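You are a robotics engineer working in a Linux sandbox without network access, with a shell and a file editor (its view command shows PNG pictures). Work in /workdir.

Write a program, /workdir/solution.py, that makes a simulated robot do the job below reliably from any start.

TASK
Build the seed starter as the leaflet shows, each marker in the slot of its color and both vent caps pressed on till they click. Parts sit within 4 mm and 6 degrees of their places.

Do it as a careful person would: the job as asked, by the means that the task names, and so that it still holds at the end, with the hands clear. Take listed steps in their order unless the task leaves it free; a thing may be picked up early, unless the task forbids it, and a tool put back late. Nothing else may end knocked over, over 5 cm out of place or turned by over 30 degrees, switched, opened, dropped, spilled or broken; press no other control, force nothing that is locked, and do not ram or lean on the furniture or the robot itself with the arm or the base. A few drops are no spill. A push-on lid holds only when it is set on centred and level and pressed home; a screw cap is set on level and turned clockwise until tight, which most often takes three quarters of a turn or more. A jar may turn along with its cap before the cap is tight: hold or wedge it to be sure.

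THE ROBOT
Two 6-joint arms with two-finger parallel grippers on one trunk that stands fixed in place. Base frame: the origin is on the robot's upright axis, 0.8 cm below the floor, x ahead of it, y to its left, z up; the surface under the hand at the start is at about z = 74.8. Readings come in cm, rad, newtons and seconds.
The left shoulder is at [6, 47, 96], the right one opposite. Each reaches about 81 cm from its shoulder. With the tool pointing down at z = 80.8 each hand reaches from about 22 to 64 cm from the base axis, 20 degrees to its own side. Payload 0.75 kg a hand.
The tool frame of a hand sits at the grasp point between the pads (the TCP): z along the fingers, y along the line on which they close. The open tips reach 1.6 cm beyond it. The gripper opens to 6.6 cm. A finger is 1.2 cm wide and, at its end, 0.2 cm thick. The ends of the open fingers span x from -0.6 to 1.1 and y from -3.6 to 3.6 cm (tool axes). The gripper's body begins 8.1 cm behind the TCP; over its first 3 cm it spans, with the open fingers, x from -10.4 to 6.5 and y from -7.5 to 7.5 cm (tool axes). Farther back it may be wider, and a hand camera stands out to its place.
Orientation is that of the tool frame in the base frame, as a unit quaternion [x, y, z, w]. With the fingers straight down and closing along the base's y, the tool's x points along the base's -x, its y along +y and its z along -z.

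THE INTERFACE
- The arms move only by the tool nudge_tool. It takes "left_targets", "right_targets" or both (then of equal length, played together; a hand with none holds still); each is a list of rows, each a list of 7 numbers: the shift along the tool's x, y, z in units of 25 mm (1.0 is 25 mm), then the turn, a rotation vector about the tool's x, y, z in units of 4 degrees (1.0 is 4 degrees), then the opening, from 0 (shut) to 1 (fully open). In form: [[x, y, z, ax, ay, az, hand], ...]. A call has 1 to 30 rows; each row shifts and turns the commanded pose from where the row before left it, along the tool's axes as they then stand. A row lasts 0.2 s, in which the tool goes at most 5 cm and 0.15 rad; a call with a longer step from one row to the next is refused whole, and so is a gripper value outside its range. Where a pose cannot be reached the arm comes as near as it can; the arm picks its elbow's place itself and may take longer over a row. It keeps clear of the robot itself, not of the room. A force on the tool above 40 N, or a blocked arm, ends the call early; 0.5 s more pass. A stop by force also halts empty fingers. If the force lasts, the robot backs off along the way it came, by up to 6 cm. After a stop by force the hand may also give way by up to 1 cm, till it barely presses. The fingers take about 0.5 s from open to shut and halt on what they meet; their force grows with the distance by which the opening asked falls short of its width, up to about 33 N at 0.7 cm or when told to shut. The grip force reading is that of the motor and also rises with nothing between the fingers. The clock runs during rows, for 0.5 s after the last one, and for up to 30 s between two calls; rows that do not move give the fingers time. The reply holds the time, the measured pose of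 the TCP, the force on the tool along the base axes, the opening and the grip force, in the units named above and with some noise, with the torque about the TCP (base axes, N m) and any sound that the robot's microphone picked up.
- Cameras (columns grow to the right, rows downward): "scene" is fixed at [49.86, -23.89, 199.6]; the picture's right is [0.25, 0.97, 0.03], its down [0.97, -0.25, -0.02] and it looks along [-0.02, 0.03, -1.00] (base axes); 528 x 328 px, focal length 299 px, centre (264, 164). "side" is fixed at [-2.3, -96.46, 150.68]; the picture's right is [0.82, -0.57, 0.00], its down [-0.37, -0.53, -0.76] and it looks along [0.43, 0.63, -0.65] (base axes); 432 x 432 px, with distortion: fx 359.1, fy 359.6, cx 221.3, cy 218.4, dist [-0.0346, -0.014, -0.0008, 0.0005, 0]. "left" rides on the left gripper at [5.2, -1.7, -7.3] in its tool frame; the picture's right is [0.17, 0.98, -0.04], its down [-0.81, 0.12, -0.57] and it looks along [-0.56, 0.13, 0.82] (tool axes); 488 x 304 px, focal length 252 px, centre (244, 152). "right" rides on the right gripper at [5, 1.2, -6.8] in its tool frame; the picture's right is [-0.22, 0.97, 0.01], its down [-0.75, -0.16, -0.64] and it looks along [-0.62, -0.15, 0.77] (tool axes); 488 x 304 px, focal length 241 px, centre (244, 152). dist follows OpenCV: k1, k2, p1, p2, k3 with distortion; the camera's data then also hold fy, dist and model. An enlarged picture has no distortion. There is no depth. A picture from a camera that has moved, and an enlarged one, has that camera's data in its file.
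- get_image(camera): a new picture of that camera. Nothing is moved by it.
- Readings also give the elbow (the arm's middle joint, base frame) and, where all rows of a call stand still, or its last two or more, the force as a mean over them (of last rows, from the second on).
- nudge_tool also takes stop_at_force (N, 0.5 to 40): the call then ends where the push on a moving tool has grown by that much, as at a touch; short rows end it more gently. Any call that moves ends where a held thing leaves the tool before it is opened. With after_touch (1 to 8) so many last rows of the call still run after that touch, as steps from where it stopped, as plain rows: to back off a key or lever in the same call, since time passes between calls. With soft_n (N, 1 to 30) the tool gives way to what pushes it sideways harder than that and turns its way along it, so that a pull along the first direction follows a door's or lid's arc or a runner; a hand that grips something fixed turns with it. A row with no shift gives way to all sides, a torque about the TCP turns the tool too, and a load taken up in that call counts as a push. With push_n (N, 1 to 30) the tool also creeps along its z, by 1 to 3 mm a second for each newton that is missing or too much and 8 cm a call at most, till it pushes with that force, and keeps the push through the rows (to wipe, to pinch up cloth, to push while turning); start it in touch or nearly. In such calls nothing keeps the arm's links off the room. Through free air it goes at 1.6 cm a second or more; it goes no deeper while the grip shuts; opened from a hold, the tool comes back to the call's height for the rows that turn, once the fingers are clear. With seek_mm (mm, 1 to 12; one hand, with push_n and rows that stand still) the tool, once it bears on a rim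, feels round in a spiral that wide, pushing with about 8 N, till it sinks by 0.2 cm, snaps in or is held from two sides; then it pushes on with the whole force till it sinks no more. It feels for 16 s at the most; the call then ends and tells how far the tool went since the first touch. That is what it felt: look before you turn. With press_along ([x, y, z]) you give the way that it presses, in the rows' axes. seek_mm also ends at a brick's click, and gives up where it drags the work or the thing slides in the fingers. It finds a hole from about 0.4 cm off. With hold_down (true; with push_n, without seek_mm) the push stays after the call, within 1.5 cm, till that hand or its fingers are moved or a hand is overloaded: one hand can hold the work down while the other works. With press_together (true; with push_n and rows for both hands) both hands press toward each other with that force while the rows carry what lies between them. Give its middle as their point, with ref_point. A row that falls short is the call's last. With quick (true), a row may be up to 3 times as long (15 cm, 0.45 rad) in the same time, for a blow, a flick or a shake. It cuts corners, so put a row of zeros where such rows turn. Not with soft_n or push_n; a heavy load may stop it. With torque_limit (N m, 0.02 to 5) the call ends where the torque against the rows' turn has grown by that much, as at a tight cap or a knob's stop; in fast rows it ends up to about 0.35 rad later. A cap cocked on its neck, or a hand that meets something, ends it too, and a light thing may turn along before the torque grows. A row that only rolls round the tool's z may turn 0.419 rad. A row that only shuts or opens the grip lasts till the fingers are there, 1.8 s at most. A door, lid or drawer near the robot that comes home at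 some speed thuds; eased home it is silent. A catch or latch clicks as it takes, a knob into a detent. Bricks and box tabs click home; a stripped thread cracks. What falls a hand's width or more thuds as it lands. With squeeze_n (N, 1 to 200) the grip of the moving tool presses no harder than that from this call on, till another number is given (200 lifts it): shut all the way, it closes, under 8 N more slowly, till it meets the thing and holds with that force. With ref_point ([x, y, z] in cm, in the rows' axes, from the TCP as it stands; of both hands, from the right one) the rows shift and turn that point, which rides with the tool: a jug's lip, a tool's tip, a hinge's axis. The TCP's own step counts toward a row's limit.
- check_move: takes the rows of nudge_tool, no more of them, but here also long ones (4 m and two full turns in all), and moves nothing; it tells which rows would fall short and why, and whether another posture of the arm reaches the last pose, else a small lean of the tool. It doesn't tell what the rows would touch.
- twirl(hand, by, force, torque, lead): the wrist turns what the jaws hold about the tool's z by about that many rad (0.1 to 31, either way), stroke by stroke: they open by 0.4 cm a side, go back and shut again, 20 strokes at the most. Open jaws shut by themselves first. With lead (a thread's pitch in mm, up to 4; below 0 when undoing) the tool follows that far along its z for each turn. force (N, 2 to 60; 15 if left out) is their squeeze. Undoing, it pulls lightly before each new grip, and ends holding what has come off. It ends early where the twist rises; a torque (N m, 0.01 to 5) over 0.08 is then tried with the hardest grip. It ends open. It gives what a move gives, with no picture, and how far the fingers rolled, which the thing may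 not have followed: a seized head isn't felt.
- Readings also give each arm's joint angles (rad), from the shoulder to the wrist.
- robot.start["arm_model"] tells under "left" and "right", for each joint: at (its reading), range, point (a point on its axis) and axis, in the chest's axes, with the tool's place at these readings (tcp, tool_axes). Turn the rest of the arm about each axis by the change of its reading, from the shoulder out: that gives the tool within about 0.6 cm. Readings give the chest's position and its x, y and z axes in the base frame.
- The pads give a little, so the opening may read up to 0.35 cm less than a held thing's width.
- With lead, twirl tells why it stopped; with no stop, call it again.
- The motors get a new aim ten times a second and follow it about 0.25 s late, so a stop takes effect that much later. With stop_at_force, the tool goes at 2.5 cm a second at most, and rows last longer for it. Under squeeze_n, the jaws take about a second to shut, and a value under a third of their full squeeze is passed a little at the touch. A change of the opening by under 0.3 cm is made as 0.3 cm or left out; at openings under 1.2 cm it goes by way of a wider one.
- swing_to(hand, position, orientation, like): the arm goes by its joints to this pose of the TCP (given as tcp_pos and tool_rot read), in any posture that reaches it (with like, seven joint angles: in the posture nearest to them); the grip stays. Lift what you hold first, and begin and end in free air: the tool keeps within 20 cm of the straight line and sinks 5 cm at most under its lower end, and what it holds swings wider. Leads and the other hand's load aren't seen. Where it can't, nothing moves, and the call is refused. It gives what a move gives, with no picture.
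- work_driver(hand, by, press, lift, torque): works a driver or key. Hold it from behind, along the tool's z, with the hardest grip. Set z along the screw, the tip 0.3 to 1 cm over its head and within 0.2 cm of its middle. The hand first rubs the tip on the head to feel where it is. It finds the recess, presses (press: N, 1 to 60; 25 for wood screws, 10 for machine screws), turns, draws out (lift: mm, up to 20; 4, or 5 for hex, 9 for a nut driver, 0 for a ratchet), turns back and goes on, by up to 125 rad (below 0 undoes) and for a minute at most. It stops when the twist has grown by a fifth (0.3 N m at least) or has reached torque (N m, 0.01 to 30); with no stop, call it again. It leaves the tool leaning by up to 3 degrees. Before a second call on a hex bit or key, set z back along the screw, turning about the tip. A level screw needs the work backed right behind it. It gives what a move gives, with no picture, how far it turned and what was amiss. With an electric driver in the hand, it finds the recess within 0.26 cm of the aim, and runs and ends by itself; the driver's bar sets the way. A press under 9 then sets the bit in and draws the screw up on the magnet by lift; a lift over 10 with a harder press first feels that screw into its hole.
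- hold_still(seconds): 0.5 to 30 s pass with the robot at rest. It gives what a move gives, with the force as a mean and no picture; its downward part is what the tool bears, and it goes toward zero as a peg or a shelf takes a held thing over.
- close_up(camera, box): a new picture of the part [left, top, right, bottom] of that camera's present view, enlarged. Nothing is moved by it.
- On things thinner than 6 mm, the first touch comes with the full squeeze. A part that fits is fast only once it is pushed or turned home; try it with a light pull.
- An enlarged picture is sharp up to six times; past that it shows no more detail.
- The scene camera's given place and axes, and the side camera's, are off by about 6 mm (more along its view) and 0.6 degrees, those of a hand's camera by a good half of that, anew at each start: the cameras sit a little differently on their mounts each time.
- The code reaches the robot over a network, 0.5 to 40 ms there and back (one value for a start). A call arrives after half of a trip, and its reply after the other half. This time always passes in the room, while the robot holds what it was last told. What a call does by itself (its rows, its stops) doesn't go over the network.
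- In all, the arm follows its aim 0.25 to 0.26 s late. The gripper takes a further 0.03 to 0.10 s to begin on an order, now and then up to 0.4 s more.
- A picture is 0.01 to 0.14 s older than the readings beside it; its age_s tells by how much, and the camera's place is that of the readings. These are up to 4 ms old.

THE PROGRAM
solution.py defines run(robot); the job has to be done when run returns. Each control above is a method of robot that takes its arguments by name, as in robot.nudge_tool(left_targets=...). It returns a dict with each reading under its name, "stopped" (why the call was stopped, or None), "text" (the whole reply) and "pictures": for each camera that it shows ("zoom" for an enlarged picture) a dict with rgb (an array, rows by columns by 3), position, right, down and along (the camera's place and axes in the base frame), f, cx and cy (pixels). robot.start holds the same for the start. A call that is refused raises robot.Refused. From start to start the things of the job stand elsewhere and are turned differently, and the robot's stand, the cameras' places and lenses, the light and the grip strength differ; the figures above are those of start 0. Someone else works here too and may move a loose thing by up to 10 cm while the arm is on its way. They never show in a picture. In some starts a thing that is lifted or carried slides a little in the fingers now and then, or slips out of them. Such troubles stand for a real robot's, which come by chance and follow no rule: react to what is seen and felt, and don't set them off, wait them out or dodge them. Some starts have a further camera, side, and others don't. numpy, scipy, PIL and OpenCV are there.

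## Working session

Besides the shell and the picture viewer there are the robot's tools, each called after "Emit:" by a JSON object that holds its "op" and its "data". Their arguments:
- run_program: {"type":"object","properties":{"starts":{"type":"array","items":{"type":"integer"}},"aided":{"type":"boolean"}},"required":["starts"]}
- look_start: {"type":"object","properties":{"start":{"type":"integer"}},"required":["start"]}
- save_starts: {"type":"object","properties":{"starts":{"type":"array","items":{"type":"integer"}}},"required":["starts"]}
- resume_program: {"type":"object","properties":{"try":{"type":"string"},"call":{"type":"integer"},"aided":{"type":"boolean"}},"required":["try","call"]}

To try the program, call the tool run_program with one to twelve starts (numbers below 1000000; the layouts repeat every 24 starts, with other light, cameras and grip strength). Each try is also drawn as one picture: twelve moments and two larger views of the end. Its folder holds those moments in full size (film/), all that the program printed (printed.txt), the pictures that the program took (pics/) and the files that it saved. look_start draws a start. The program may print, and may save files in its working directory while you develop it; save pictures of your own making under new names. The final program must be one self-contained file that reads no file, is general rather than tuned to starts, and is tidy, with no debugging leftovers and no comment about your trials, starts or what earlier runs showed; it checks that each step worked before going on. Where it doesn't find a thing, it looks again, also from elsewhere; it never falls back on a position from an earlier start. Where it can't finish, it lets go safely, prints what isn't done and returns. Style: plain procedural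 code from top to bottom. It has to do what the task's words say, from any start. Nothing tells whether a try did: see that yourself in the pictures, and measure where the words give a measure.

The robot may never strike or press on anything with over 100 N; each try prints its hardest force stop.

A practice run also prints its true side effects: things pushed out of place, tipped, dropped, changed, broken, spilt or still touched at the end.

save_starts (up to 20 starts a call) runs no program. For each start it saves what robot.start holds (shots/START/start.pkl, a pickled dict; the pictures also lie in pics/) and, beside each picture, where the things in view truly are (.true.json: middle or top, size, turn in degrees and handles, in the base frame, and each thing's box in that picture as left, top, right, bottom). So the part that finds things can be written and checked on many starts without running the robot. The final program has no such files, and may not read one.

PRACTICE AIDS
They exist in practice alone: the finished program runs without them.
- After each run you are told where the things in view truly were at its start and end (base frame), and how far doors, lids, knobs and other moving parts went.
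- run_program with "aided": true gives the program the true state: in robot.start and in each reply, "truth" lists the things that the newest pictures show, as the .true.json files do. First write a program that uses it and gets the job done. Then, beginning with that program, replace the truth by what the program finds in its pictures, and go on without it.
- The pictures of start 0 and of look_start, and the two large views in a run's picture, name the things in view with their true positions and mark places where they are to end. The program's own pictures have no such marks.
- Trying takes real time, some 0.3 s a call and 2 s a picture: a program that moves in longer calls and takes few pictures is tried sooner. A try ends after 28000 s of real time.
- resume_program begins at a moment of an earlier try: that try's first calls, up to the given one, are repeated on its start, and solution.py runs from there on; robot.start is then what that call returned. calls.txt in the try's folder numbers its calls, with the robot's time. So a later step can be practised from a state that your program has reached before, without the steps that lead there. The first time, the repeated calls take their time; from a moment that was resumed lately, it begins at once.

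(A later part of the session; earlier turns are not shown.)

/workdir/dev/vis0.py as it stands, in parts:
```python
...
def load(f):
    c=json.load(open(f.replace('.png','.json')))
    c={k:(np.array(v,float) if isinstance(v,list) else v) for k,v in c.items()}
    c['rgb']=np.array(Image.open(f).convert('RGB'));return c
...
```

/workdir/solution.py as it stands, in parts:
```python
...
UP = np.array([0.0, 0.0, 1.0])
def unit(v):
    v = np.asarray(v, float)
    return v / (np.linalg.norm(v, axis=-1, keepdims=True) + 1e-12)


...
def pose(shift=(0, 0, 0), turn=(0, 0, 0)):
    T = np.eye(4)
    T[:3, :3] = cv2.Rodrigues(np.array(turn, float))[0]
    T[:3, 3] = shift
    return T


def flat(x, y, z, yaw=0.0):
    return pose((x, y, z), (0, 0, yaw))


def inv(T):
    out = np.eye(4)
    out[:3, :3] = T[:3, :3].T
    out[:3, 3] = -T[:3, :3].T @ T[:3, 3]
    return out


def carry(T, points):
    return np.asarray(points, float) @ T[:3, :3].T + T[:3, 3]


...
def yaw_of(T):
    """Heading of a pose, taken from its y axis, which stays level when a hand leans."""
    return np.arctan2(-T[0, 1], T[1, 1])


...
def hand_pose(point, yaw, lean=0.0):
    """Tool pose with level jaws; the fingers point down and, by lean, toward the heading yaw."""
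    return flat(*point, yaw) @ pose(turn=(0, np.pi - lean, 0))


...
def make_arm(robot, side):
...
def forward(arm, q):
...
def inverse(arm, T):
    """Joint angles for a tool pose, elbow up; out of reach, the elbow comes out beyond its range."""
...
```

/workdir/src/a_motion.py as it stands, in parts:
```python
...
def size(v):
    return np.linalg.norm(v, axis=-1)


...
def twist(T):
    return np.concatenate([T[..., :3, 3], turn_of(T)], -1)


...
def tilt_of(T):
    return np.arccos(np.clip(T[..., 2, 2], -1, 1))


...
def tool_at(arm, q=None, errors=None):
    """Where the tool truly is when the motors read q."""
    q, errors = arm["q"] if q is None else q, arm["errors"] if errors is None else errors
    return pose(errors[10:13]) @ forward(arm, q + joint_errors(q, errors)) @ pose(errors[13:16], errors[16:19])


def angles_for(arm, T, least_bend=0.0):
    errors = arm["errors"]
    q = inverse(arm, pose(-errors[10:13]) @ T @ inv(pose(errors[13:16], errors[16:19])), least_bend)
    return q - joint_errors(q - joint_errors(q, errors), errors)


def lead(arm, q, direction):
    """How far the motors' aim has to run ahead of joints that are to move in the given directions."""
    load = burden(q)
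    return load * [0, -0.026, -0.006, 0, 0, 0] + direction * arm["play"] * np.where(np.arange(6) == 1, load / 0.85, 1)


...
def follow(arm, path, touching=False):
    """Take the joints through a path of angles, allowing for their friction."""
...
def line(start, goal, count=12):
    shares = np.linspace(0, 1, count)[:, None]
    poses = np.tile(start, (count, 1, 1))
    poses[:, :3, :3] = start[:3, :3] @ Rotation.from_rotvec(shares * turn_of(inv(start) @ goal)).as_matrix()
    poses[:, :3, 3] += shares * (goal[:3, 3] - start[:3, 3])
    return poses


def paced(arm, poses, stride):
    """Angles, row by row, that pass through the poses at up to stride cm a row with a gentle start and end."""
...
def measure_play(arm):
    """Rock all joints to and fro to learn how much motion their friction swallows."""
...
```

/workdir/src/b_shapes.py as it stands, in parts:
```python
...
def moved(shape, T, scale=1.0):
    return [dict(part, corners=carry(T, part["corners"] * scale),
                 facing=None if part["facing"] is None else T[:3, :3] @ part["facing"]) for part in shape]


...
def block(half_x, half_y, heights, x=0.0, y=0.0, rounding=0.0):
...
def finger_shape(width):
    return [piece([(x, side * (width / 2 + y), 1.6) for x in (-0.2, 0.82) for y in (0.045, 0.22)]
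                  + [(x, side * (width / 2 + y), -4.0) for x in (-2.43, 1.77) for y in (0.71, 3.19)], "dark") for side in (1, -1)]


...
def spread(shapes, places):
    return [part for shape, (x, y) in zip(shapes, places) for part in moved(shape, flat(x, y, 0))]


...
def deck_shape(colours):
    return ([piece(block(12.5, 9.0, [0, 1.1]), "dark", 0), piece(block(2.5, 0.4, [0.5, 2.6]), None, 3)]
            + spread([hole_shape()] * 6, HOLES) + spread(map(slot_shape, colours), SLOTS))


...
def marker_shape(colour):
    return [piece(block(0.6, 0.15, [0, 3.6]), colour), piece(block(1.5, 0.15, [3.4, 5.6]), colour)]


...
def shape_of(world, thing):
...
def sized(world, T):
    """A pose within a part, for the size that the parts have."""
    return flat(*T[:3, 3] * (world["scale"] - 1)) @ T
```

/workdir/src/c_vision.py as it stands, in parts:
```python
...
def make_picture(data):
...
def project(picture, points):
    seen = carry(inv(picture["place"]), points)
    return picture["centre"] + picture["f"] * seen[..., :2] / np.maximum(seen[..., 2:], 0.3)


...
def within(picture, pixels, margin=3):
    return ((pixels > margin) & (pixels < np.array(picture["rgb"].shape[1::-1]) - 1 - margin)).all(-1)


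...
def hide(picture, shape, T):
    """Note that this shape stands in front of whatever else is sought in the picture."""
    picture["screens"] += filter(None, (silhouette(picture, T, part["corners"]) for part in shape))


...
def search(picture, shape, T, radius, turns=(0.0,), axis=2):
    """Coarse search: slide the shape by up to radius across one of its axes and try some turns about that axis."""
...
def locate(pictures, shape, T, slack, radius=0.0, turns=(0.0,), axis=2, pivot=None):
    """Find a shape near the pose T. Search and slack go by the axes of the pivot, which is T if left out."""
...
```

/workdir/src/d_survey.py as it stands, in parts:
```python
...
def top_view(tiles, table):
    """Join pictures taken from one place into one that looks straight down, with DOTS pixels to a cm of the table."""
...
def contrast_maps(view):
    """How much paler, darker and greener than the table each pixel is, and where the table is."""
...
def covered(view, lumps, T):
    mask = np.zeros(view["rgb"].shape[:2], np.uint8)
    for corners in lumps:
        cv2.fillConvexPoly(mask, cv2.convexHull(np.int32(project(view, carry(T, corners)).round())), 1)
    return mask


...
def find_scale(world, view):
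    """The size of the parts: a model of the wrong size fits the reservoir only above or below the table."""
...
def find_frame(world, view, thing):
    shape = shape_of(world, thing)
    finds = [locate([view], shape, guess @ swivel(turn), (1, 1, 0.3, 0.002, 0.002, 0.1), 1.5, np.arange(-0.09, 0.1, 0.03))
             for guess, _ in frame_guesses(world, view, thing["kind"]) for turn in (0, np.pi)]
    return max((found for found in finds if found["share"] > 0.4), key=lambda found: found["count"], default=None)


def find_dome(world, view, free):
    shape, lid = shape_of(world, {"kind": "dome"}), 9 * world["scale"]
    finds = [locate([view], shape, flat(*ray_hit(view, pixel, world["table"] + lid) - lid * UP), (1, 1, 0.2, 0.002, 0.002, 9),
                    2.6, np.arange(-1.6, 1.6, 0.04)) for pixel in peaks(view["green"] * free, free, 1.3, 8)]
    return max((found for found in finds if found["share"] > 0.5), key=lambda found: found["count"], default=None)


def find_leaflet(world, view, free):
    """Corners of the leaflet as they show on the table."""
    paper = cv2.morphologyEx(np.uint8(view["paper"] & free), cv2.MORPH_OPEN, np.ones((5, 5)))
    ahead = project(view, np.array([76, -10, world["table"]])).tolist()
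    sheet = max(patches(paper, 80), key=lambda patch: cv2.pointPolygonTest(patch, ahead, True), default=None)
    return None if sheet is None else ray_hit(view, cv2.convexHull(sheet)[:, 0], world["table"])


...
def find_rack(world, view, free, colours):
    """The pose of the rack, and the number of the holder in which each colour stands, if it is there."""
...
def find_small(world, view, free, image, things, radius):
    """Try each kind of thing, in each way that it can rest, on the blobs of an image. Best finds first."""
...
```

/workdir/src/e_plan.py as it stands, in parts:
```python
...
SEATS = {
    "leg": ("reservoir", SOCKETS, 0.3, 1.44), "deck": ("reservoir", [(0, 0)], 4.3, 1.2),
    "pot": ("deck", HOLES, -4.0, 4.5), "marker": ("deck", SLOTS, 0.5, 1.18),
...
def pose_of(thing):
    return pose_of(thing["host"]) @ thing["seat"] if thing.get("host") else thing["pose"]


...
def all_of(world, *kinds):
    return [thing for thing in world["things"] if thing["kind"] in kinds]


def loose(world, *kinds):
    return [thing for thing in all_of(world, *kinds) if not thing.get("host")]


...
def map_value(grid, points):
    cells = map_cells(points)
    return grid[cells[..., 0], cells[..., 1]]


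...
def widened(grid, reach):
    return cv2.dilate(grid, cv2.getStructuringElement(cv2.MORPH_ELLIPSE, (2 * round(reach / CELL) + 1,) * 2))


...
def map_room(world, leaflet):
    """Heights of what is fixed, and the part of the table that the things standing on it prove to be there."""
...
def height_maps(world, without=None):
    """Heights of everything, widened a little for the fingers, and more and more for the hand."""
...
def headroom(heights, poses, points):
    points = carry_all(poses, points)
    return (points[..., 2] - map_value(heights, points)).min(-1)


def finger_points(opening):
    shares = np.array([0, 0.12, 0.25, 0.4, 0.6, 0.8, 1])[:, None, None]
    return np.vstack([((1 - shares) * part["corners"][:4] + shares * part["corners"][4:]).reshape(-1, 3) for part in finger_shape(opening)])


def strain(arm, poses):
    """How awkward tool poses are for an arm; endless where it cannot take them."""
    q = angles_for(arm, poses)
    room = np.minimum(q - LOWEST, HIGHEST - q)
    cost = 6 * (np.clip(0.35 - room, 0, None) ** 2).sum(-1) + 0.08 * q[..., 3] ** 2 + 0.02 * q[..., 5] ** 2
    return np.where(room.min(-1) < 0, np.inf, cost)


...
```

View /workdir/pics/a.png

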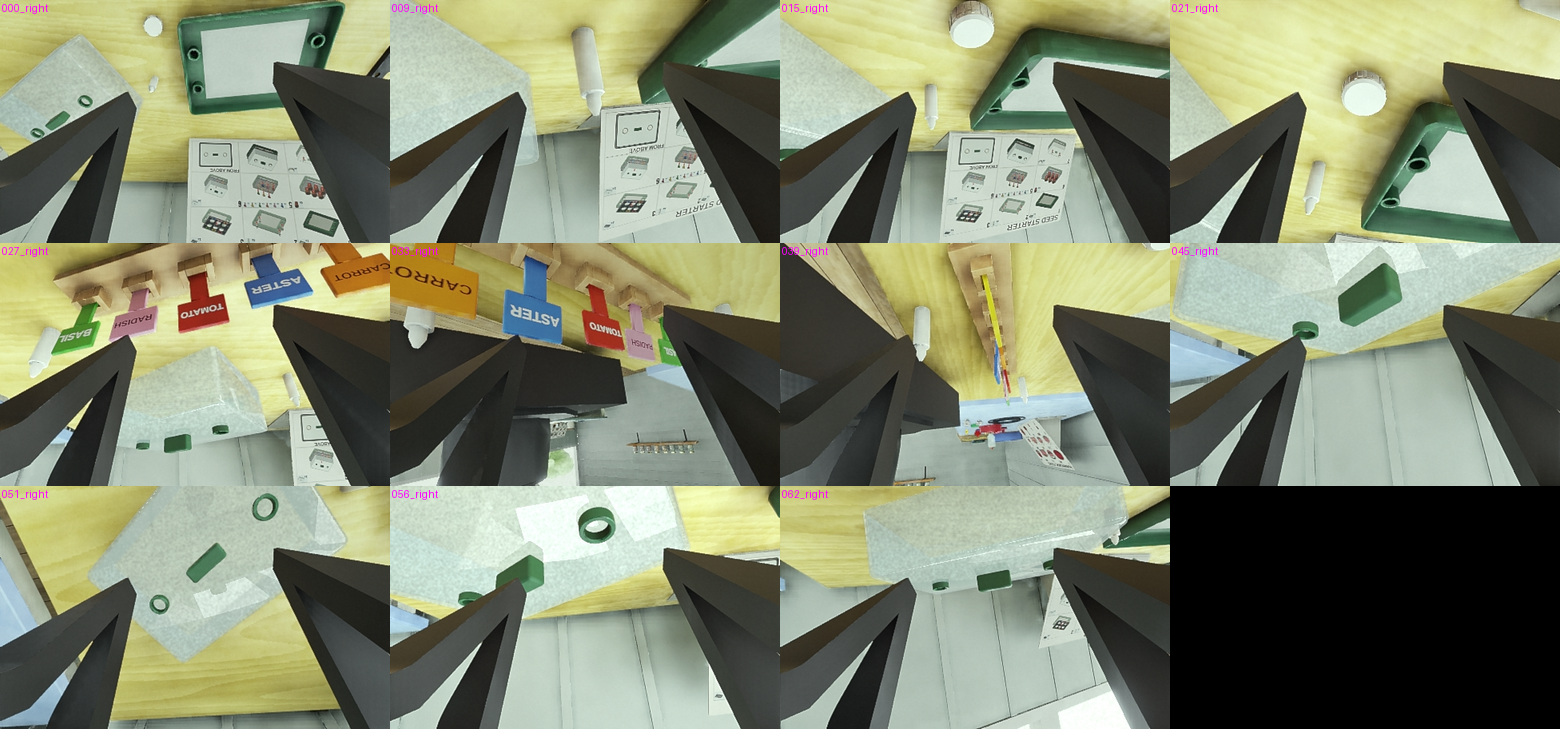

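```bash
cd /workdir && python3 - <<'E'
import pickle
L=pickle.load(open('/workdir/runs/012_start0/log.pkl','rb'))
n=0
for i,c in enumerate(L['log']):
    if c['name'] in('get_image','close_up'):
        print(i,c['kw'],c['r']['pictures'],c['r']['text'][:200]);n+=1
        if n==2:break
L=pickle.load(open('/workdir/runs/013_start0/log.pkl','rb'))
E
ls runs/012_start0/pics | head -14 | tr '\n' ' '; head -12 runs/013_start0/printed.txt; head -12 runs/012_start0/calls.txt | cut -c1-150; grep -n "def swing" -A12 old/a_motion.py
```

```text
6 {'camera': 'right'} {'right': {'position': array([ 39.16, -38.88,  82.96]), 'right': array([-0.0275,  0.9864,  0.1619]), 'down': array([ 0.1586, -0.1555,  0.9751]), 'along': array([ 0.9869,  0.0524, -0.1521]), 'f': 241.1, 'cx': 244.0, 'cy': 152.0, 'age_s': 0.033}} taken
7 {'camera': 'right', 'box': [82.83340293777647, 0.0, 387.83340293777644, 190.0]} {'zoom': {'position': array([ 39.16, -38.88,  82.96]), 'right': array([-0.0275,  0.9864,  0.1619]), 'down': array([ 0.1586, -0.1555,  0.9751]), 'along': array([ 0.9869,  0.0524, -0.1521]), 'f': 385.7, 'cx': 257.9, 'cy': 243.2, 'age_s': 0.03}} 1.60 times; it has an f, cx and cy of its own
000_left.json 000_left.png 000_right.json 000_right.png 000_scene.json 000_scene.png 000_side.json 000_side.png 009_right.json 009_right.png 010_zoom.json 010_zoom.png 015_right.json 015_right.png 80 [ 63.47 -36.39  79.2 ] [ 1.14 -0.56  1.9 ] [  4.  -3. -19.   3.   4.   3.] None
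78 [ 63.48 -36.41  77.17] [-2.05 -0.96  2.49] [  5.  -6. -14.   2.   1.   3.] None
77 [ 63.5  -36.39  76.43] [-7.15 -2.05  5.88] [  4.  -2. -15.   3.  -2.   3.] None
76.5 [ 63.52 -36.39  76.41] [-13.07  -2.64  12.26] [  4.   7. -13.   6. -12.   0.] None
76 [ 63.66 -36.38  76.37] [-17.17  -3.77  18.6 ] [  4.  12.  -7.   6. -22.   0.] None
75.5 [ 63.71 -36.38  76.37] [-19.48  -4.25  22.54] [  4.  21.  -7.   6. -29.   0.] None
75 [ 63.92 -36.34  76.35] [-23.01  -4.6   26.81] [  4.  29.  -7.   5. -27.  -1.] None
74 [ 64.13 -36.23  76.42] [1.7 0.4 1.1] [  2.  47.  -5.   8. -39.   2.] stopped in row 4 (right hand): the force on the tool passed its limit at 40 N (the readings are from after the stop); the commanded pose is now the measured one
(0, 0.5, 0) [ 64.53 -36.14  76.38] [-18.65  -4.67  22.26] [ 11.  43.  -2.   4. -24.  -3.] None
(0, 1, 0) [ 64.69 -36.1   76.37] [-19.98  -5.84  22.23] [ 19.  43.  -2.   6. -19.  -2.] None
(0, 2, 0) [ 65.   -35.91  76.37] [-19.4   -7.62  21.79] [ 34.  41.  -1.   2. -12.   7.] None
(0, 0, 0) [ 64.99 -35.88  76.38] [-4.3  -0.63 18.13] [  1.  33.  15.  -1. -11.  -5.] None
1 2.0 s swing_to
2 3.9 s swing_to
3 7.2 s nudge_tool
4 8.0 s nudge_tool
5 9.9 s nudge_tool
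6 12.6 s nudge_tool
7 12.7 s get_image
8 12.7 s close_up
9 14.8 s nudge_tool
10 16.3 s nudge_tool
11 19.4 s nudge_tool
12 19.4 s get_image
135:def swing(arm, T):
136-    reply = arm["robot"].swing_to(hand=arm["side"], position=T[:3, 3].tolist(),
137-                                  orientation=Rotation.from_matrix(T[:3, :3]).as_quat().tolist(),
138-                                  like=np.insert(inverse(arm, T), 2, 0.0).tolist())
139-    take_readings(arm, reply)
140-    arm["command"], arm["in_step"] = T, True
141-    return reply
142-
143-
144-def joint_path(arm, goal, step=3.0, least=1):
145-    qa, qb = inverse(arm, arm["command"]), inverse(arm, goal)
146-    fine = [forward(arm, qa + (qb - qa) * t) for t in np.linspace(0, 1, 11)]
147-    count = max(max(np.linalg.norm((inv(A) @ B)[:3, 3]) / step, np.linalg.norm(turn_of(inv(A) @ B)) / 0.13) for A, B in zip(fine, fine[1:]))
```

```bash
cd /workdir && ./ed <<'E'
ed('d', 'CORNER, EXTENT, DOTS = np.array([12.0, -85.0]), (78, 150), 10', 'CORNER, EXTENT, DOTS = np.array([12.0, -86.0]), (80, 156), 10')
ed('a', '''        if reply["stopped"] or "out of reach" in reply["text"]:
            arm["aim"] = arm["q"] + lead(arm, arm["q"], 0)
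            return False
''','''        if reply["stopped"] or "out of reach" in reply["text"]:
            arm["aim"] = arm["q"] + lead(arm, arm["q"], 0)
            return False
''','''"opening": FULL_OPENING, "load": None, "parked": False}''','''"opening": FULL_OPENING, "load": None, "hold": None, "parked": False}''')
E
cat > src/f_travel.py <<'E'
# ---------------------------------------------------------------- getting about


def hand_points(world, arm):
    """The outer points of a hand and of what it holds, in the tool's frame."""
    points = [HAND_BODY, finger_points(arm["width"]), finger_points(max(arm["width"], arm["opening"]))]
    if arm["load"]:
        points += [carry(arm["hold"], lump * world["scale"] * [share, share, 1])
                   for lump in LUMPS[arm["load"]["kind"]] for share in (1, 0.75, 0.5, 0.25)]
    return np.vstack(points)


def cross_over(world, arm, goal):
    """Rise, swing across above everything and come down at the goal, keeping a load low and over the table."""
    heights, points = height_maps(world)[2], hand_points(world, arm)
    arc = tool_at(arm, np.linspace(arm["q"], angles_for(arm, goal, LOWEST[2]), 50))
    inward = (arm["shoulder"] - arc[:, :3, 3]) * [1, 1, 0] * np.sin(np.linspace(0, np.pi, len(arc)))[:, None]
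    ways = []
    for tuck in (0, 0.07, 0.15, 0.25, 0.35, -0.1, -0.25, -0.5):
        way = arc.copy()
        way[:, :3, 3] += tuck * inward
        floor = min((way[:, 2, 3] - headroom(heights, way, points)).max() + 2, world["table"] + 36)
        way[:, 2, 3] = np.maximum(way[:, 2, 3], floor)
        exposed = 1 - map_value(world["top"], way[:, :3, 3]).mean() if arm["load"] else 0
        ways.append((floor + 15 * abs(tuck) + 30 * exposed + 40 * np.isinf(strain(arm, way)).mean(), way))
    way = min(ways, key=lambda option: option[0])[1]
    stride = 3 if arm["load"] else 4.2
    return follow(arm, paced(arm, line(arc[0], way[0]), stride) + paced(arm, way, stride) + paced(arm, line(way[-1], goal), 2.5))


def park(world, arm):
    """Fold an arm between the shoulders, where it hides nothing from the scene camera."""
    sign = np.sign(arm["shoulder"][1])
    for _ in range(2):
        if not arm["parked"]:
            arm["parked"] = cross_over(world, arm, hand_pose(arm["shoulder"] * [1, 1, 0] + [0, -25 * sign, 102], -sign * np.pi / 2))


def travel(world, arm, goal):
    for other in world["arms"]:
        if other is not arm:
            park(world, other)
    return cross_over(world, arm, goal)


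E
cat > src/g_look.py <<'E'
# ---------------------------------------------------------------- looking

AMOUNTS = {"leg": 4, "pot": 6, "cap": 2}
LARGE = ("reservoir", "deck", "dome")


def close_up(world, camera, picture, pixel, zoom):
    span = np.array(picture["rgb"].shape[1::-1]) / zoom
    corner = np.clip(pixel - span / 2, 0, span * (zoom - 1))
    reply = world["robot"].close_up(camera=camera, box=[*corner.tolist(), *(corner + span).tolist()])
    return dict(make_picture(reply["pictures"]["zoom"]), place=picture["place"])


def overview(world):
    """A sharp picture of the whole table from above, with both arms out of the way."""
    for arm in world["arms"]:
        park(world, arm)
    scene = world["scene"]
    zoom = DOTS * (scene["place"][2, 3] - world["table"]) / scene["f"]
    stride = 0.98 * np.array(scene["rgb"].shape[1::-1]) / zoom
    ground = np.insert(CORNER + np.mgrid[2:EXTENT[0] - 6:2, 2:EXTENT[1] - 2:2].reshape(2, -1).T, 2, world["table"], axis=1)
    pixels = project(scene, ground)
    pixels = pixels[within(scene, pixels, 0)]
    cells = np.unique((pixels - pixels.min(0)) // stride, axis=0)
    view = top_view([close_up(world, "scene", scene, pixels.min(0) + (cell + 0.5) * stride, zoom) for cell in cells], world["table"])
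    contrast_maps(view)
    return view


def built_on(world, host):
    """Everything that is built into a part, directly or not."""
    return [thing for child in world["things"] if child.get("host") is host for thing in [child] + built_on(world, child)]


def forget(world, thing):
    world["things"] = [other for other in world["things"] if other is not thing]


def accounted(world, kind):
    return all_of(world, kind) + [arm["load"] for arm in world["arms"] if arm["load"] and arm["load"]["kind"] == kind]


def uncovered(world, view):
    mask = np.zeros(view["rgb"].shape[:2], np.uint8)
    for thing in world["things"] + world["decoys"]:
        mask |= covered(view, [np.vstack(LUMPS[thing["kind"]]) * world["scale"]], pose_of(thing))
    return cv2.dilate(mask, np.ones((5, 5))) == 0


def recheck(world, view, thing, radius=0.8):
    """Look from above for a thing near where it is believed to be."""
    T = pose_of(thing)
    upright = thing["kind"] not in LARGE and tilt_of(T) < 0.5
    view = dict(view, screens=[])
    if radius < 2:
        for child in built_on(world, thing):
            hide(view, shape_of(world, child), pose_of(child))
    found = locate([view], shape_of(world, thing), T, (radius, radius, 0.05, 0.002, 0.002, 0.002 if upright else radius / 8), radius,
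                   (0.0,) if upright else np.arange(-2 * round(radius), 2 * round(radius) + 1) * 0.03, pivot=pose(T[:3, 3]))
    if found["share"] > 0.45:
        put(thing, found["pose"])
    return found["share"] > 0.45


def survey_large(world, view):
    for kind in LARGE:
        if not accounted(world, kind):
            thing = {"kind": kind}
            found = find_dome(world, view, uncovered(world, view)) if kind == "dome" else find_frame(world, view, thing)
            if found:
                world["things"].append(dict(thing, pose=found["pose"]))


def survey_small(world, view, free, kinds, image, radius):
    lacking = {kind: AMOUNTS[kind] - len(accounted(world, kind)) for kind in kinds}
    if any(lacking.values()):
        finds = find_small(world, view, free & uncovered(world, view), image, [{"kind": kind} for kind in kinds if lacking[kind]], radius)
        for kind in kinds:
            world["things"] += [found for found in finds if found["kind"] == kind][:lacking[kind]]


def survey_markers(world, view, free):
    colours = [colour for colour in COLOURS if colour not in [thing["colour"] for thing in accounted(world, "marker")]]
    found = colours and find_rack(world, view, free & uncovered(dict(world, things=all_of(world, *LARGE, *AMOUNTS)), view), colours)
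    if found:
        rack, holders = found
        if not all_of(world, "rack"):
            world["things"].append({"kind": "rack", "pose": rack})
        for colour, (holder, _) in holders.items():
            world["things"].append({"kind": "marker", "colour": colour, "pose": rack @ sized(world, flat((holder - 2.5) * RACK_PITCH, 0, RACK_FLOOR))})


def survey(world, view=None):
    """Bring the places of all things up to date, and look for those that are missing."""
    view = view or overview(world)
    stack = [thing for thing in all_of(world, *LARGE) if thing.get("host") or built_on(world, thing)]
    if stack:
        top = max(stack, key=lambda thing: LARGE.index(thing["kind"]))
        if not recheck(world, view, top):
            recheck(world, view, top, 12)
    for thing in loose(world, *LARGE, *AMOUNTS, "marker"):
        if not built_on(world, thing) and (thing["kind"] == "marker" or not recheck(world, view, thing)):
            forget(world, thing)
    survey_large(world, view)
    free = view["table"].copy()
    leaflet = find_leaflet(world, view, free & uncovered(world, view))
    if leaflet is not None:
        free &= covered(view, [leaflet], np.eye(4)) == 0
    survey_small(world, view, free, ["pot"], view["clay"], 2.5)
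    survey_markers(world, view, free)
    survey_small(world, view, free, ["leg", "cap"], view["pale"], 1.2)
    map_room(world, leaflet)


def mount_camera(arm):
    """Learn how the camera sits on the hand from where the fingers show in its picture."""
    picture = make_picture(arm["robot"].start["pictures"][arm["side"]])
    arm["bracket"] = picture["place"] = inv(forward(arm, arm["q"])) @ picture["read"]
    fingers = finger_shape(arm["width"])
    finds = [fit([picture], fingers, search(picture, fingers, pose(depth * UP), 1.0), (0.4, 0.4, 0.4, 0.006, 0.006, 0.006),
                 (6, 4, 3, 2), np.eye(4)) for depth in (-0.6, 0, 0.6)]
    arm["mount"] = inv(max(finds, key=lambda found: found["count"])["pose"]) @ arm["bracket"]


def look(world, arm, detail=None):
    """A picture by a hand's camera and, around a point of interest, an enlarged one."""
    pictures = [make_picture(world["robot"].get_image(camera=arm["side"])["pictures"][arm["side"]])]
    arm["q"] = inverse(arm, pictures[0]["read"] @ inv(arm["bracket"]))
    pictures[0]["place"] = tool_at(arm) @ arm["mount"]
    if detail is not None:
        pictures.append(close_up(world, arm["side"], pictures[0], project(pictures[0], detail), 2.5))
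    for picture in pictures:
        hide(picture, finger_shape(arm["width"]), tool_at(arm))
    return pictures


E
cat > src/h_calib.py <<'E'
# ---------------------------------------------------------------- learning the errors of arms and cameras

TABLE_GUESS = 74.8
SCENE_DOUBT = np.array([0.5, 0.5, 0.9, 0.008, 0.008, 0.008, 1.5])


def dropped(eye, seen, height):
    """The level pose at this height that lies on the same ray from the eye as the pose seen."""
    ray = eye[:3, :3] @ seen[:3, 3]
    return flat(*eye[:3, 3] + ray * (height - eye[2, 3]) / ray[2], yaw_of(eye @ seen))


def calibrate(world, sightings):
    """Fit the errors of the arms and of the scene camera, the table's height and the parts' size to the sightings."""
    scene, doubt = world["scene"], np.r_[ARM_DOUBT, ARM_DOUBT, SCENE_DOUBT]
    from_above = inv(scene["place"])
    yardstick = from_above @ all_of(world, "reservoir")[0]["pose"]

    def unpack(x):
        *arm_errors, rest = np.split(x * doubt, [len(ARM_DOUBT), 2 * len(ARM_DOUBT)])
        eye, table = scene["read"] @ pose(rest[:3], rest[3:6]), TABLE_GUESS + rest[6]
        distances = [size((dropped(*view[:1], yardstick, view[1]) - view[0])[:3, 3]) for view in ((eye, table), (scene["place"], world["table"]))]
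        return arm_errors, eye, table, world["scale"] * distances[0] / distances[1]

    def misfit(x):
        arm_errors, eye, table, scale = unpack(x)
        misses = [x]
        for arm, errors in zip(world["arms"], arm_errors):
            own = [sighting for sighting in sightings if sighting["arm"] is arm]
            if own:
                cameras = tool_at(arm, np.array([sighting["q"] for sighting in own]), errors) @ arm["mount"]
                expected = inv(cameras) @ [dropped(eye, from_above @ sighting["thing"]["pose"], table) for sighting in own]
                expected[:, :3, 3] *= [[sighting["scale"] / scale] for sighting in own]
                miss = twist(expected @ inv([sighting["seen"] for sighting in own]))
                miss = np.einsum("nij,nj->ni", [sighting["trust"] for sighting in own], miss)
                misses.append((miss / (1 + (size(miss) / 6) ** 2)[:, None] ** 0.25).ravel())
        return np.concatenate(misses)

    world["errors"] = least_squares(misfit, world["errors"], ftol=1e-3, max_nfev=15).x
    arm_errors, eye, table, scale = unpack(world["errors"])
    for arm, errors in zip(world["arms"], arm_errors):
        arm["errors"] = errors
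    for thing in world["things"]:
        foot = flat(*thing["pose"][:2, 3], world["table"])
        thing["pose"] = dropped(eye, from_above @ foot, table) @ inv(foot) @ thing["pose"]
    scene["place"], world["table"], world["scale"] = eye, table, scale


def viewpoints(world, arm, count):
    """Poses, as unlike as can be, from which the hand's camera has one of the large parts in view."""
    heights = np.maximum(widened(height_maps(world)[2], 2), world["table"] + 8)
    options = []
    for thing, yaw, lean, distance in itertools.product(all_of(world, *LARGE), np.arange(0, 6.2, 0.52), (-0.35, 0, 0.35, 0.7), (23, 31)):
        T = hand_pose(thing["pose"][:3, 3] + (thing["kind"] == "dome") * 4 * UP, yaw, lean)
        T = T @ pose(-carry(arm["mount"], distance * unit([0, -0.25, 1])))
        if strain(arm, T) < 0.9 and headroom(heights, T, hand_points(world, arm)) > 3:
            options.append((thing, T))
    if not options:
        return []
    spots = angles_for(arm, np.array([T for _, T in options])) * [3, 2.5, 1.5, 0.8, 1, 0.35]
    order = [size(spots - np.median(spots, axis=0)).argmin()]
    while len(order) < min(count, len(options)):
        order.append(size(spots[:, None] - spots[order]).min(1).argmax())
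    for k in range(1, len(order)):
        order[k:] = sorted(order[k:], key=lambda index: size((spots[index] - spots[order[k - 1]]) * [1, 1, 1, 1, 1, 3]))
    return [options[index] for index in order]


def sight(world, arm, thing, radius):
    """Measure a large part with the hand's camera, for the calibration."""
    pictures, shape = look(world, arm), shape_of(world, thing)
    slack = (5, 5, 5, 0.2, 0.2, 0.3)
    found = locate(pictures, shape, thing["pose"], slack, radius, np.linspace(-0.05, 0.05, 2 * round(radius) + 1) * radius)
    found = locate(pictures, shape, found["pose"], slack)
    if found["share"] < 0.55 or found["count"] < 80:
        return None
    seen = inv(pictures[0]["place"]) @ found["pose"]
    turn = seen[:3, :3]
    lever = np.block([[turn, np.cross(seen[:3, 3], turn.T).T], [0 * turn, turn]])
    scatter = lever @ inv(found["weight"] + np.eye(6)) @ lever.T + np.diag(np.repeat([0.05, 0.002], 3) ** 2)
    return {"arm": arm, "q": arm["q"], "thing": thing, "seen": seen, "scale": world["scale"], "trust": np.linalg.cholesky(inv(scatter)).T}


def get_bearings(world):
    """Find the parts, then show the large ones to both hands until the arms' errors are known."""
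    for arm in world["arms"]:
        mount_camera(arm)
        measure_play(arm)
    for _ in range(3):
        view = overview(world)
        world["scale"] = find_scale(world, view)
        if world["scale"]:
            break
    else:
        return False
    survey(world, view)
    sightings = []
    for _ in range(3):
        lacking = [arm for arm in world["arms"] if sum(sighting["arm"] is arm for sighting in sightings) < 6]
        if not lacking:
            break
        for arm in lacking:
            for thing, T in viewpoints(world, arm, 9):
                if travel(world, arm, T):
                    sighting = sight(world, arm, thing, 2 if sum(other["arm"] is arm for other in sightings) > 3 else 5)
                    if sighting:
                        sightings.append(sighting)
                        calibrate(world, sightings)
        survey(world)
        sightings = [sighting for sighting in sightings if any(sighting["thing"] is thing for thing in world["things"])]
        calibrate(world, sightings)
    return bool(sightings)


E
cat > src/y_run.py <<'E'
def run(robot):
    world = {"robot": robot, "arms": [make_arm(robot, side) for side in ("left", "right")], "things": [], "decoys": [],
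             "scene": make_picture(robot.start["pictures"]["scene"]), "table": TABLE_GUESS, "scale": 1.0,
             "errors": np.zeros(2 * len(ARM_DOUBT) + len(SCENE_DOUBT)), "room": np.full(MAP_CELLS, TABLE_GUESS + 15, np.float32),
             "reserved": np.zeros(MAP_CELLS, np.uint8)}
    get_bearings(world)
E
./ed <<'E'
ed('b','def deck_shape(colours):','def deck_shape():','spread(map(slot_shape, colours), SLOTS)','spread(map(slot_shape, COLOURS), SLOTS)',
('    kind = thing["kind"]\n    if kind == "deck"','    return moved(shape, np.eye(4), world'),'''    makers = {"reservoir": reservoir_shape, "deck": deck_shape, "dome": dome_shape, "leg": leg_shape, "pot": pot_shape, "cap": cap_shape}
    shape = marker_shape(thing["colour"]) if thing["kind"] == "marker" else makers[thing["kind"]]()
''')
E
cat > src/z_log.py <<'E'


import pickle as _pickle, time as _time, traceback as _tb, sys as _sys
np.set_printoptions(precision=2, suppress=True, linewidth=200)
_G = {}
class _Logged:
    def __init__(s, robot):
        s.r = robot; s.start = robot.start; s.Refused = robot.Refused; s.log = []; s.notes = []; s.fits = []; s.lines = []; s.worlds = []
    def __getattr__(s, name):
        def f(**kw):
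            t = _time.time()
            try: r = getattr(s.r, name)(**kw)
            except s.Refused as e:
                s.log.append(dict(name=name, kw=kw, refused=str(e))); _say('REFUSED', e); raise
            rec = {k: v for k, v in r.items() if k != 'pictures'}
            rec['pictures'] = {c: {a: b for a, b in p.items() if a != 'rgb'} for c, p in r.get('pictures', {}).items()}
            s.log.append(dict(name=name, kw=kw, r=rec, dt=_time.time() - t))
            for p in r.get('pictures', {}).values(): p['id'] = len(s.log)
            if name == 'nudge_tool':
                odd = [l for l in r['text'].split('\n') if not l.startswith(('clock', 'left_', 'right_', 'chest', 'left joints', 'right joints', 'stops so'))]
                if odd: _say('  TEXT', ' | '.join(odd)[:200])
            return r
        return f
def _say(*a):
    L = _G['L']; L.lines.append('%d %s' % (len(L.log), ' '.join(('%.2f' % x) if isinstance(x, (float, np.floating)) else ' '.join(str(x).split()).replace('[ ', '[').replace(' ]', ']') if isinstance(x, np.ndarray) else str(x) for x in a)))
def _wrap(name):
    def deco(g):
        if name in globals():
            f = globals()[name]
            globals()[name] = lambda *a, **k: g(f, *a, **k)
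    return deco
@_wrap('make_picture')
def _(f, data): return dict(f(data), id=data.get('id'))
@_wrap('locate')
def _(f, pictures, shape, T, *a, **k):
    r = f(pictures, shape, T, *a, **k)
    if pictures[0].get('id'):
        who = _sys._getframe(2).f_code.co_name; L = _G['L']
        L.fits.append(dict(who=who, at=len(L.log), pics=[dict(id=p['id'], place=p['place'], screens=list(p['screens'])) for p in pictures], shape=shape, T=T, a=a, k=k, r=r))
        d = twist(inv(T) @ r['pose'])
        _say('    fit#%d' % (len(L.fits) - 1), who, r['share'], r['count'], d[:3], np.degrees(d[3:]).round(1))
    return r
def _snap(world):
    w = {k: v for k, v in world.items() if k not in ('robot', 'scene', 'room', 'top', 'reserved')}
    w['arms'] = [{k: v for k, v in a.items() if k != 'robot'} for a in world['arms']]; w['eye'] = world['scene']['place']
    _G['L'].worlds.append((len(_G['L'].log), _pickle.dumps(w)))
def _name(t): return t.get('colour', t['kind'])
@_wrap('survey')
def _(f, world, *a):
    old = {id(t): (t, pose_of(t)[:3, 3].copy()) for t in world['things']}
    f(world, *a); _snap(world)
    new = [_name(t) + '(%.0f,%.0f%s)' % (*pose_of(t)[:2, 3], ' lying' * int(tilt_of(pose_of(t)) > .5)) for t in world['things'] if not any(_name(o) == _name(t) and size(p - pose_of(t)[:3, 3]) < .7 for o, p in old.values())]
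    _say('SURVEY', len(world['things']), *(new if old else []))
@_wrap('least_squares')
def _(f, *a, **k):
    r = f(*a, **k); _G['ls'] = r; return r
@_wrap('get_bearings')
def _(f, world):
    _G['world'] = world
    r = f(world); n = len(world['errors'])
    _say('CAL table', world['table'], 'scale %.4f' % world['scale'], 'prior', size(world['errors']), 'res', size(_G['ls'].fun[n:].reshape(-1, 6)).round().astype(int))
    return r
@_wrap('pick')
def _(f, world, plan):
    t = plan['thing']; _snap(world)
    _say('PICK', _name(t), plan['arm']['side'], pose_of(t)[:2, 3].round(), 'lean', np.pi - tilt_of(plan['grip']), 'w', plan['width'], 'to', plan.get('number'))
    r = f(world, plan); _say(' picked' if r else ' PICK FAILED', 'width', plan['arm']['width']); return r
for _n in ('place', 'set_down', 'slide', 'put_back', 'press_cap', 'confirm'):
    @_wrap(_n)
    def _(f, *a, _n=_n):
        r = f(*a); _say(' ' + _n, 'ok' if r else 'FAILED'); return r
_run = run
def run(robot):
    L = _G['L'] = _Logged(robot); t0 = _time.time()
    try: _run(L)
    except Exception:
        _say(_tb.format_exc()[-900:]); print(_tb.format_exc()[-500:])
    finally:
        _say('END real %.0f cpu %.0f' % (_time.time() - t0, _time.process_time()))
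        if 'world' in _G: _snap(_G['world'])
        st = dict(robot.start); st['pictures'] = {c: dict(p) for c, p in st['pictures'].items()}
        _pickle.dump(dict(log=L.log, notes=L.notes, fits=L.fits, worlds=L.worlds, start=st), open('log.pkl', 'wb'))
        open('trace.txt', 'w').write('\n'.join(L.lines) + '\n')
E
cat > mk <<'E'
#!/bin/bash
cd /workdir; cat src/[a-y]_*.py src/z_log.py > solution.py; python3 -m pyflakes solution.py 2>/dev/null | head; python3 -c "import ast;ast.parse(open('/workdir/solution.py').read())"
E
chmod +x mk; ./mk; tail -c 30 src/[a-e]_*.py | cat -A | grep -c '^\$'
```

```text
14
```

Emit:
{"op": "run_program", "data": {"starts": [0,3]}}

```text
start 0: the program ran to its end; ended at 114 s after 71 calls; force stops 0; side effects: none; picture: runs/016_start0/film.png
truly, at the start (base frame, cm): water reservoir middle [50.7, -18.1, 76.4], turned 83.0 degrees; deck leg middle [49.6, -38.1, 77.5], turned 176.0 degrees; deck leg middle [30.3, -63.7, 77.5], turned -38.0 degrees; deck leg middle [20.7, -38.3, 77.5], turned -16.0 degrees; deck leg middle [32.1, -26.0, 77.5], turned -179.0 degrees; pot deck middle [66.4, 16.3, 76.2], turned -112.0 degrees; sown pot middle [30.2, -6.6, 78.0], turned 16.0 degrees; tomato marker middle [27.5, -47.6, 78.5], turned -90.0 degrees; sown pot middle [51.8, 29.6, 78.0], turned 41.0 degrees; squash marker middle [27.4, -34.6, 78.5], turned -90.0 degrees; sown pot middle [38.5, 0.7, 78.0], turned 3.0 degrees; basil marker middle [27.2, -56.2, 78.5], turned -90.0 degrees; sown pot middle [29.8, -17.4, 78.0], turned -32.0 degrees; carrot marker middle [27.5, -39.0, 78.5], turned -90.0 degrees; sown pot middle [43.5, 18.4, 78.0], turned 70.0 degrees; radish marker middle [27.2, -51.9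, 78.5], turned -90.0 degrees
truly, at the end (base frame, cm): water reservoir middle [50.7, -18.1, 76.4], turned 83.0 degrees; deck leg middle [49.6, -38.1, 77.5], turned 176.0 degrees; deck leg middle [30.3, -63.7, 77.5], turned -38.0 degrees; deck leg middle [20.7, -38.3, 77.5], turned -16.0 degrees; deck leg middle [32.1, -26.0, 77.5], turned -179.0 degrees; pot deck middle [66.4, 16.3, 76.2], turned -112.0 degrees; sown pot middle [30.2, -6.6, 78.0], turned 16.0 degrees; tomato marker middle [27.5, -47.6, 78.5], turned -90.0 degrees; sown pot middle [51.8, 29.6, 78.0], turned 41.0 degrees; squash marker middle [27.4, -34.6, 78.5], turned -90.0 degrees; sown pot middle [46.0, 3.7, 78.0], turned 13.0 degrees; basil marker middle [27.2, -56.2, 78.5], turned -90.0 degrees; sown pot middle [29.8, -17.4, 78.0], turned -32.0 degrees; carrot marker middle [27.5, -39.0, 78.5], turned -90.0 degrees; sown pot middle [43.5, 18.4, 78.0], turned 70.0 degrees; radish marker middle [27.2, -51.9, 78.5], turned -90.0 degrees

start 3: the program ran to its end; ended at 113 s after 70 calls; force stops 0; side effects: none; picture: runs/016_start3/film.png
truly, at the start (base frame, cm): water reservoir middle [44.9, -0.2, 75.5], turned -88.0 degrees; deck leg middle [64.9, 1.1, 76.6], turned 59.0 degrees; deck leg middle [36.6, -28.3, 76.6], turned -8.0 degrees; deck leg middle [38.9, -18.1, 76.6], turned 126.0 degrees; deck leg middle [56.4, -34.0, 76.6], turned -105.0 degrees; pot deck middle [47.8, 32.6, 75.3], turned -84.0 degrees; sown pot middle [29.7, 5.2, 77.1], turned 78.0 degrees; tomato marker middle [49.2, -33.6, 77.6], turned -99.0 degrees; sown pot middle [32.7, 19.1, 77.1], turned -87.0 degrees; squash marker middle [51.1, -21.0, 77.6], turned -99.0 degrees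; sown pot middle [25.8, 38.6, 77.1], turned 17.0 degrees; basil marker middle [47.6, -41.9, 77.6], turned -99.0 degrees; sown pot middle [60.2, 15.5, 77.1], turned 73.0 degrees; carrot marker middle [50.4, -25.2, 77.6], turned -99.0 degrees; sown pot middle [26.5, 27.7, 77.1], turned -105.0 degrees; radish marker middle [48.2, -37.7, 77.6], turned -99.0 degrees
truly, at the end (base frame, cm): water reservoir middle [44.9, -0.2, 75.5], turned -88.0 degrees; deck leg middle [64.9, 1.1, 76.6], turned 59.0 degrees; deck leg middle [36.6, -28.3, 76.6], turned -8.0 degrees; deck leg middle [38.9, -18.1, 76.6], turned 126.0 degrees; deck leg middle [56.4, -34.0, 76.6], turned -105.0 degrees; pot deck middle [47.8, 32.6, 75.3], turned -84.0 degrees; sown pot middle [29.7, 5.2, 77.1], turned 78.0 degrees; tomato marker middle [49.2, -33.6, 77.6], turned -99.0 degrees; sown pot middle [32.7, 19.1, 77.1], turned -87.0 degrees; squash marker middle [51.1, -21.0, 77.6], turned -99.0 degrees; sown pot middle [25.8, 38.6, 77.1], turned 17.0 degrees; basil marker middle [47.6, -41.9, 77.6], turned -99.0 degrees; sown pot middle [60.2, 15.5, 77.1], turned 73.0 degrees; carrot marker middle [50.4, -25.2, 77.6], turned -99.0 degrees; sown pot middle [26.5, 27.7, 77.1], turned -105.0 degrees; radish marker middle [48.2, -37.7, 77.6], turned -99.0 degrees
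```

```bash
cd /workdir && cat runs/016_start0/trace.txt | cut -c1-200; tail -3 runs/016_start3/trace.txt
```

```text
20 SURVEY 22
22     fit#0 sight 0.90 337 [1.2 0.34 -1.] [-2. -2.6 -1.3]
22     fit#1 sight 0.90 342 [-0. 0. -0.] [-0. 0. 0.]
24     fit#2 sight 0.86 303 [-0.52 0.09 0.04] [-0.1 0.6 0.9]
24     fit#3 sight 0.87 307 [-0. 0. 0.] [0. 0. 0.]
26     fit#4 sight 0.90 227 [0.18 -0.12 0.45] [-0.2 0. 0.]
26     fit#5 sight 0.91 228 [-0. 0.01 0.01] [0. 0. -0.]
28     fit#6 sight 0.87 305 [0.02 -0.1 -0.45] [-0.4 0.1 0.]
28     fit#7 sight 0.87 306 [-0. -0. -0.] [-0. -0. 0.]
30     fit#8 sight 0.88 206 [0.04 0.25 0.11] [0.5 0. -0.2]
30     fit#9 sight 0.89 208 [0.01 0.02 0.01] [0. -0. 0.]
32     fit#10 sight 0.80 200 [-0.09 0.04 0.17] [-0. 0.5 -0.1]
32     fit#11 sight 0.80 199 [-0. -0. -0.] [-0. 0. 0.]
34     fit#12 sight 0.88 342 [-0.04 -0.01 -0.3] [-0.1 -0. 0.1]
34     fit#13 sight 0.88 346 [0. 0. -0.] [-0. -0. -0.]
36     fit#14 sight 0.88 319 [0.06 0. -0.23] [-0.1 -0.2 0.]
36     fit#15 sight 0.87 317 [0. 0. -0.] [0. -0. 0.]
38     fit#16 sight 0.97 429 [0. -0.05 -0.22] [-0.1 0.1 0.1]
38     fit#17 sight 0.97 427 [0. -0. -0.] [-0. -0. -0.]
41     fit#18 sight 0.94 169 [0.47 -0.69 0.44] [-1.9 -0.2 0.2]
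41     fit#19 sight 0.98 175 [-0.01 -0.01 0.02] [-0. 0.1 -0.]
43     fit#20 sight 0.91 161 [-0.11 0.2 0.47] [0.7 0.7 0.2]
43     fit#21 sight 0.92 163 [0. 0.01 -0.] [0.1 0. 0.]
45     fit#22 sight 0.78 101 [-0.08 -0.01 -0.17] [0.4 0.3 -0.2]
45     fit#23 sight 0.79 100 [0.01 0.01 -0.01] [0. -0. -0.]
47     fit#24 sight 0.93 239 [-0.2 0.1 0.27] [0.2 0.5 -0.]
47     fit#25 sight 0.93 239 [-0. 0.01 0.01] [0. 0. -0.]
49     fit#26 sight 0.74 91 [-0.23 0.05 0.26] [0.4 0.2 -0.1]
49     fit#27 sight 0.72 91 [0.01 0. -0.] [-0. -0. 0.]
51     fit#28 sight 1.00 183 [-0.13 0.05 0.13] [0. -0.2 -0.1]
51     fit#29 sight 1.00 184 [-0. -0. 0.] [-0. 0. 0.]
53     fit#30 sight 0.99 242 [0.13 -0.02 0.26] [-0.4 -0.3 0.1]
53     fit#31 sight 0.99 241 [-0. -0. 0.] [-0. -0.1 -0.]
55     fit#32 sight 0.94 237 [0.05 0.09 0.17] [0. 0.1 0.1]
55     fit#33 sight 0.95 237 [0. -0.01 -0.01] [-0. 0. 0.]
58     fit#34 sight 0.98 235 [-0.01 -0.12 0.1] [-0.2 0.3 0.1]
58     fit#35 sight 0.97 233 [-0. 0. -0.01] [0. -0. -0.]
71 SURVEY 22 pot(46,4)
71 CAL table 74.59 scale 1.0288 prior 3.95 res [1 1 3 1 3 2 1 2 1 3 2 2 3 1 2 1 1 2]
71 END real 113 cpu 24
70 SURVEY 22
70 CAL table 74.07 scale 1.0084 prior 2.79 res [1 1 1 1 0 1 1 1 1 2 2 1 1 2 2 2 1 2]
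70 END real 110 cpu 21
```

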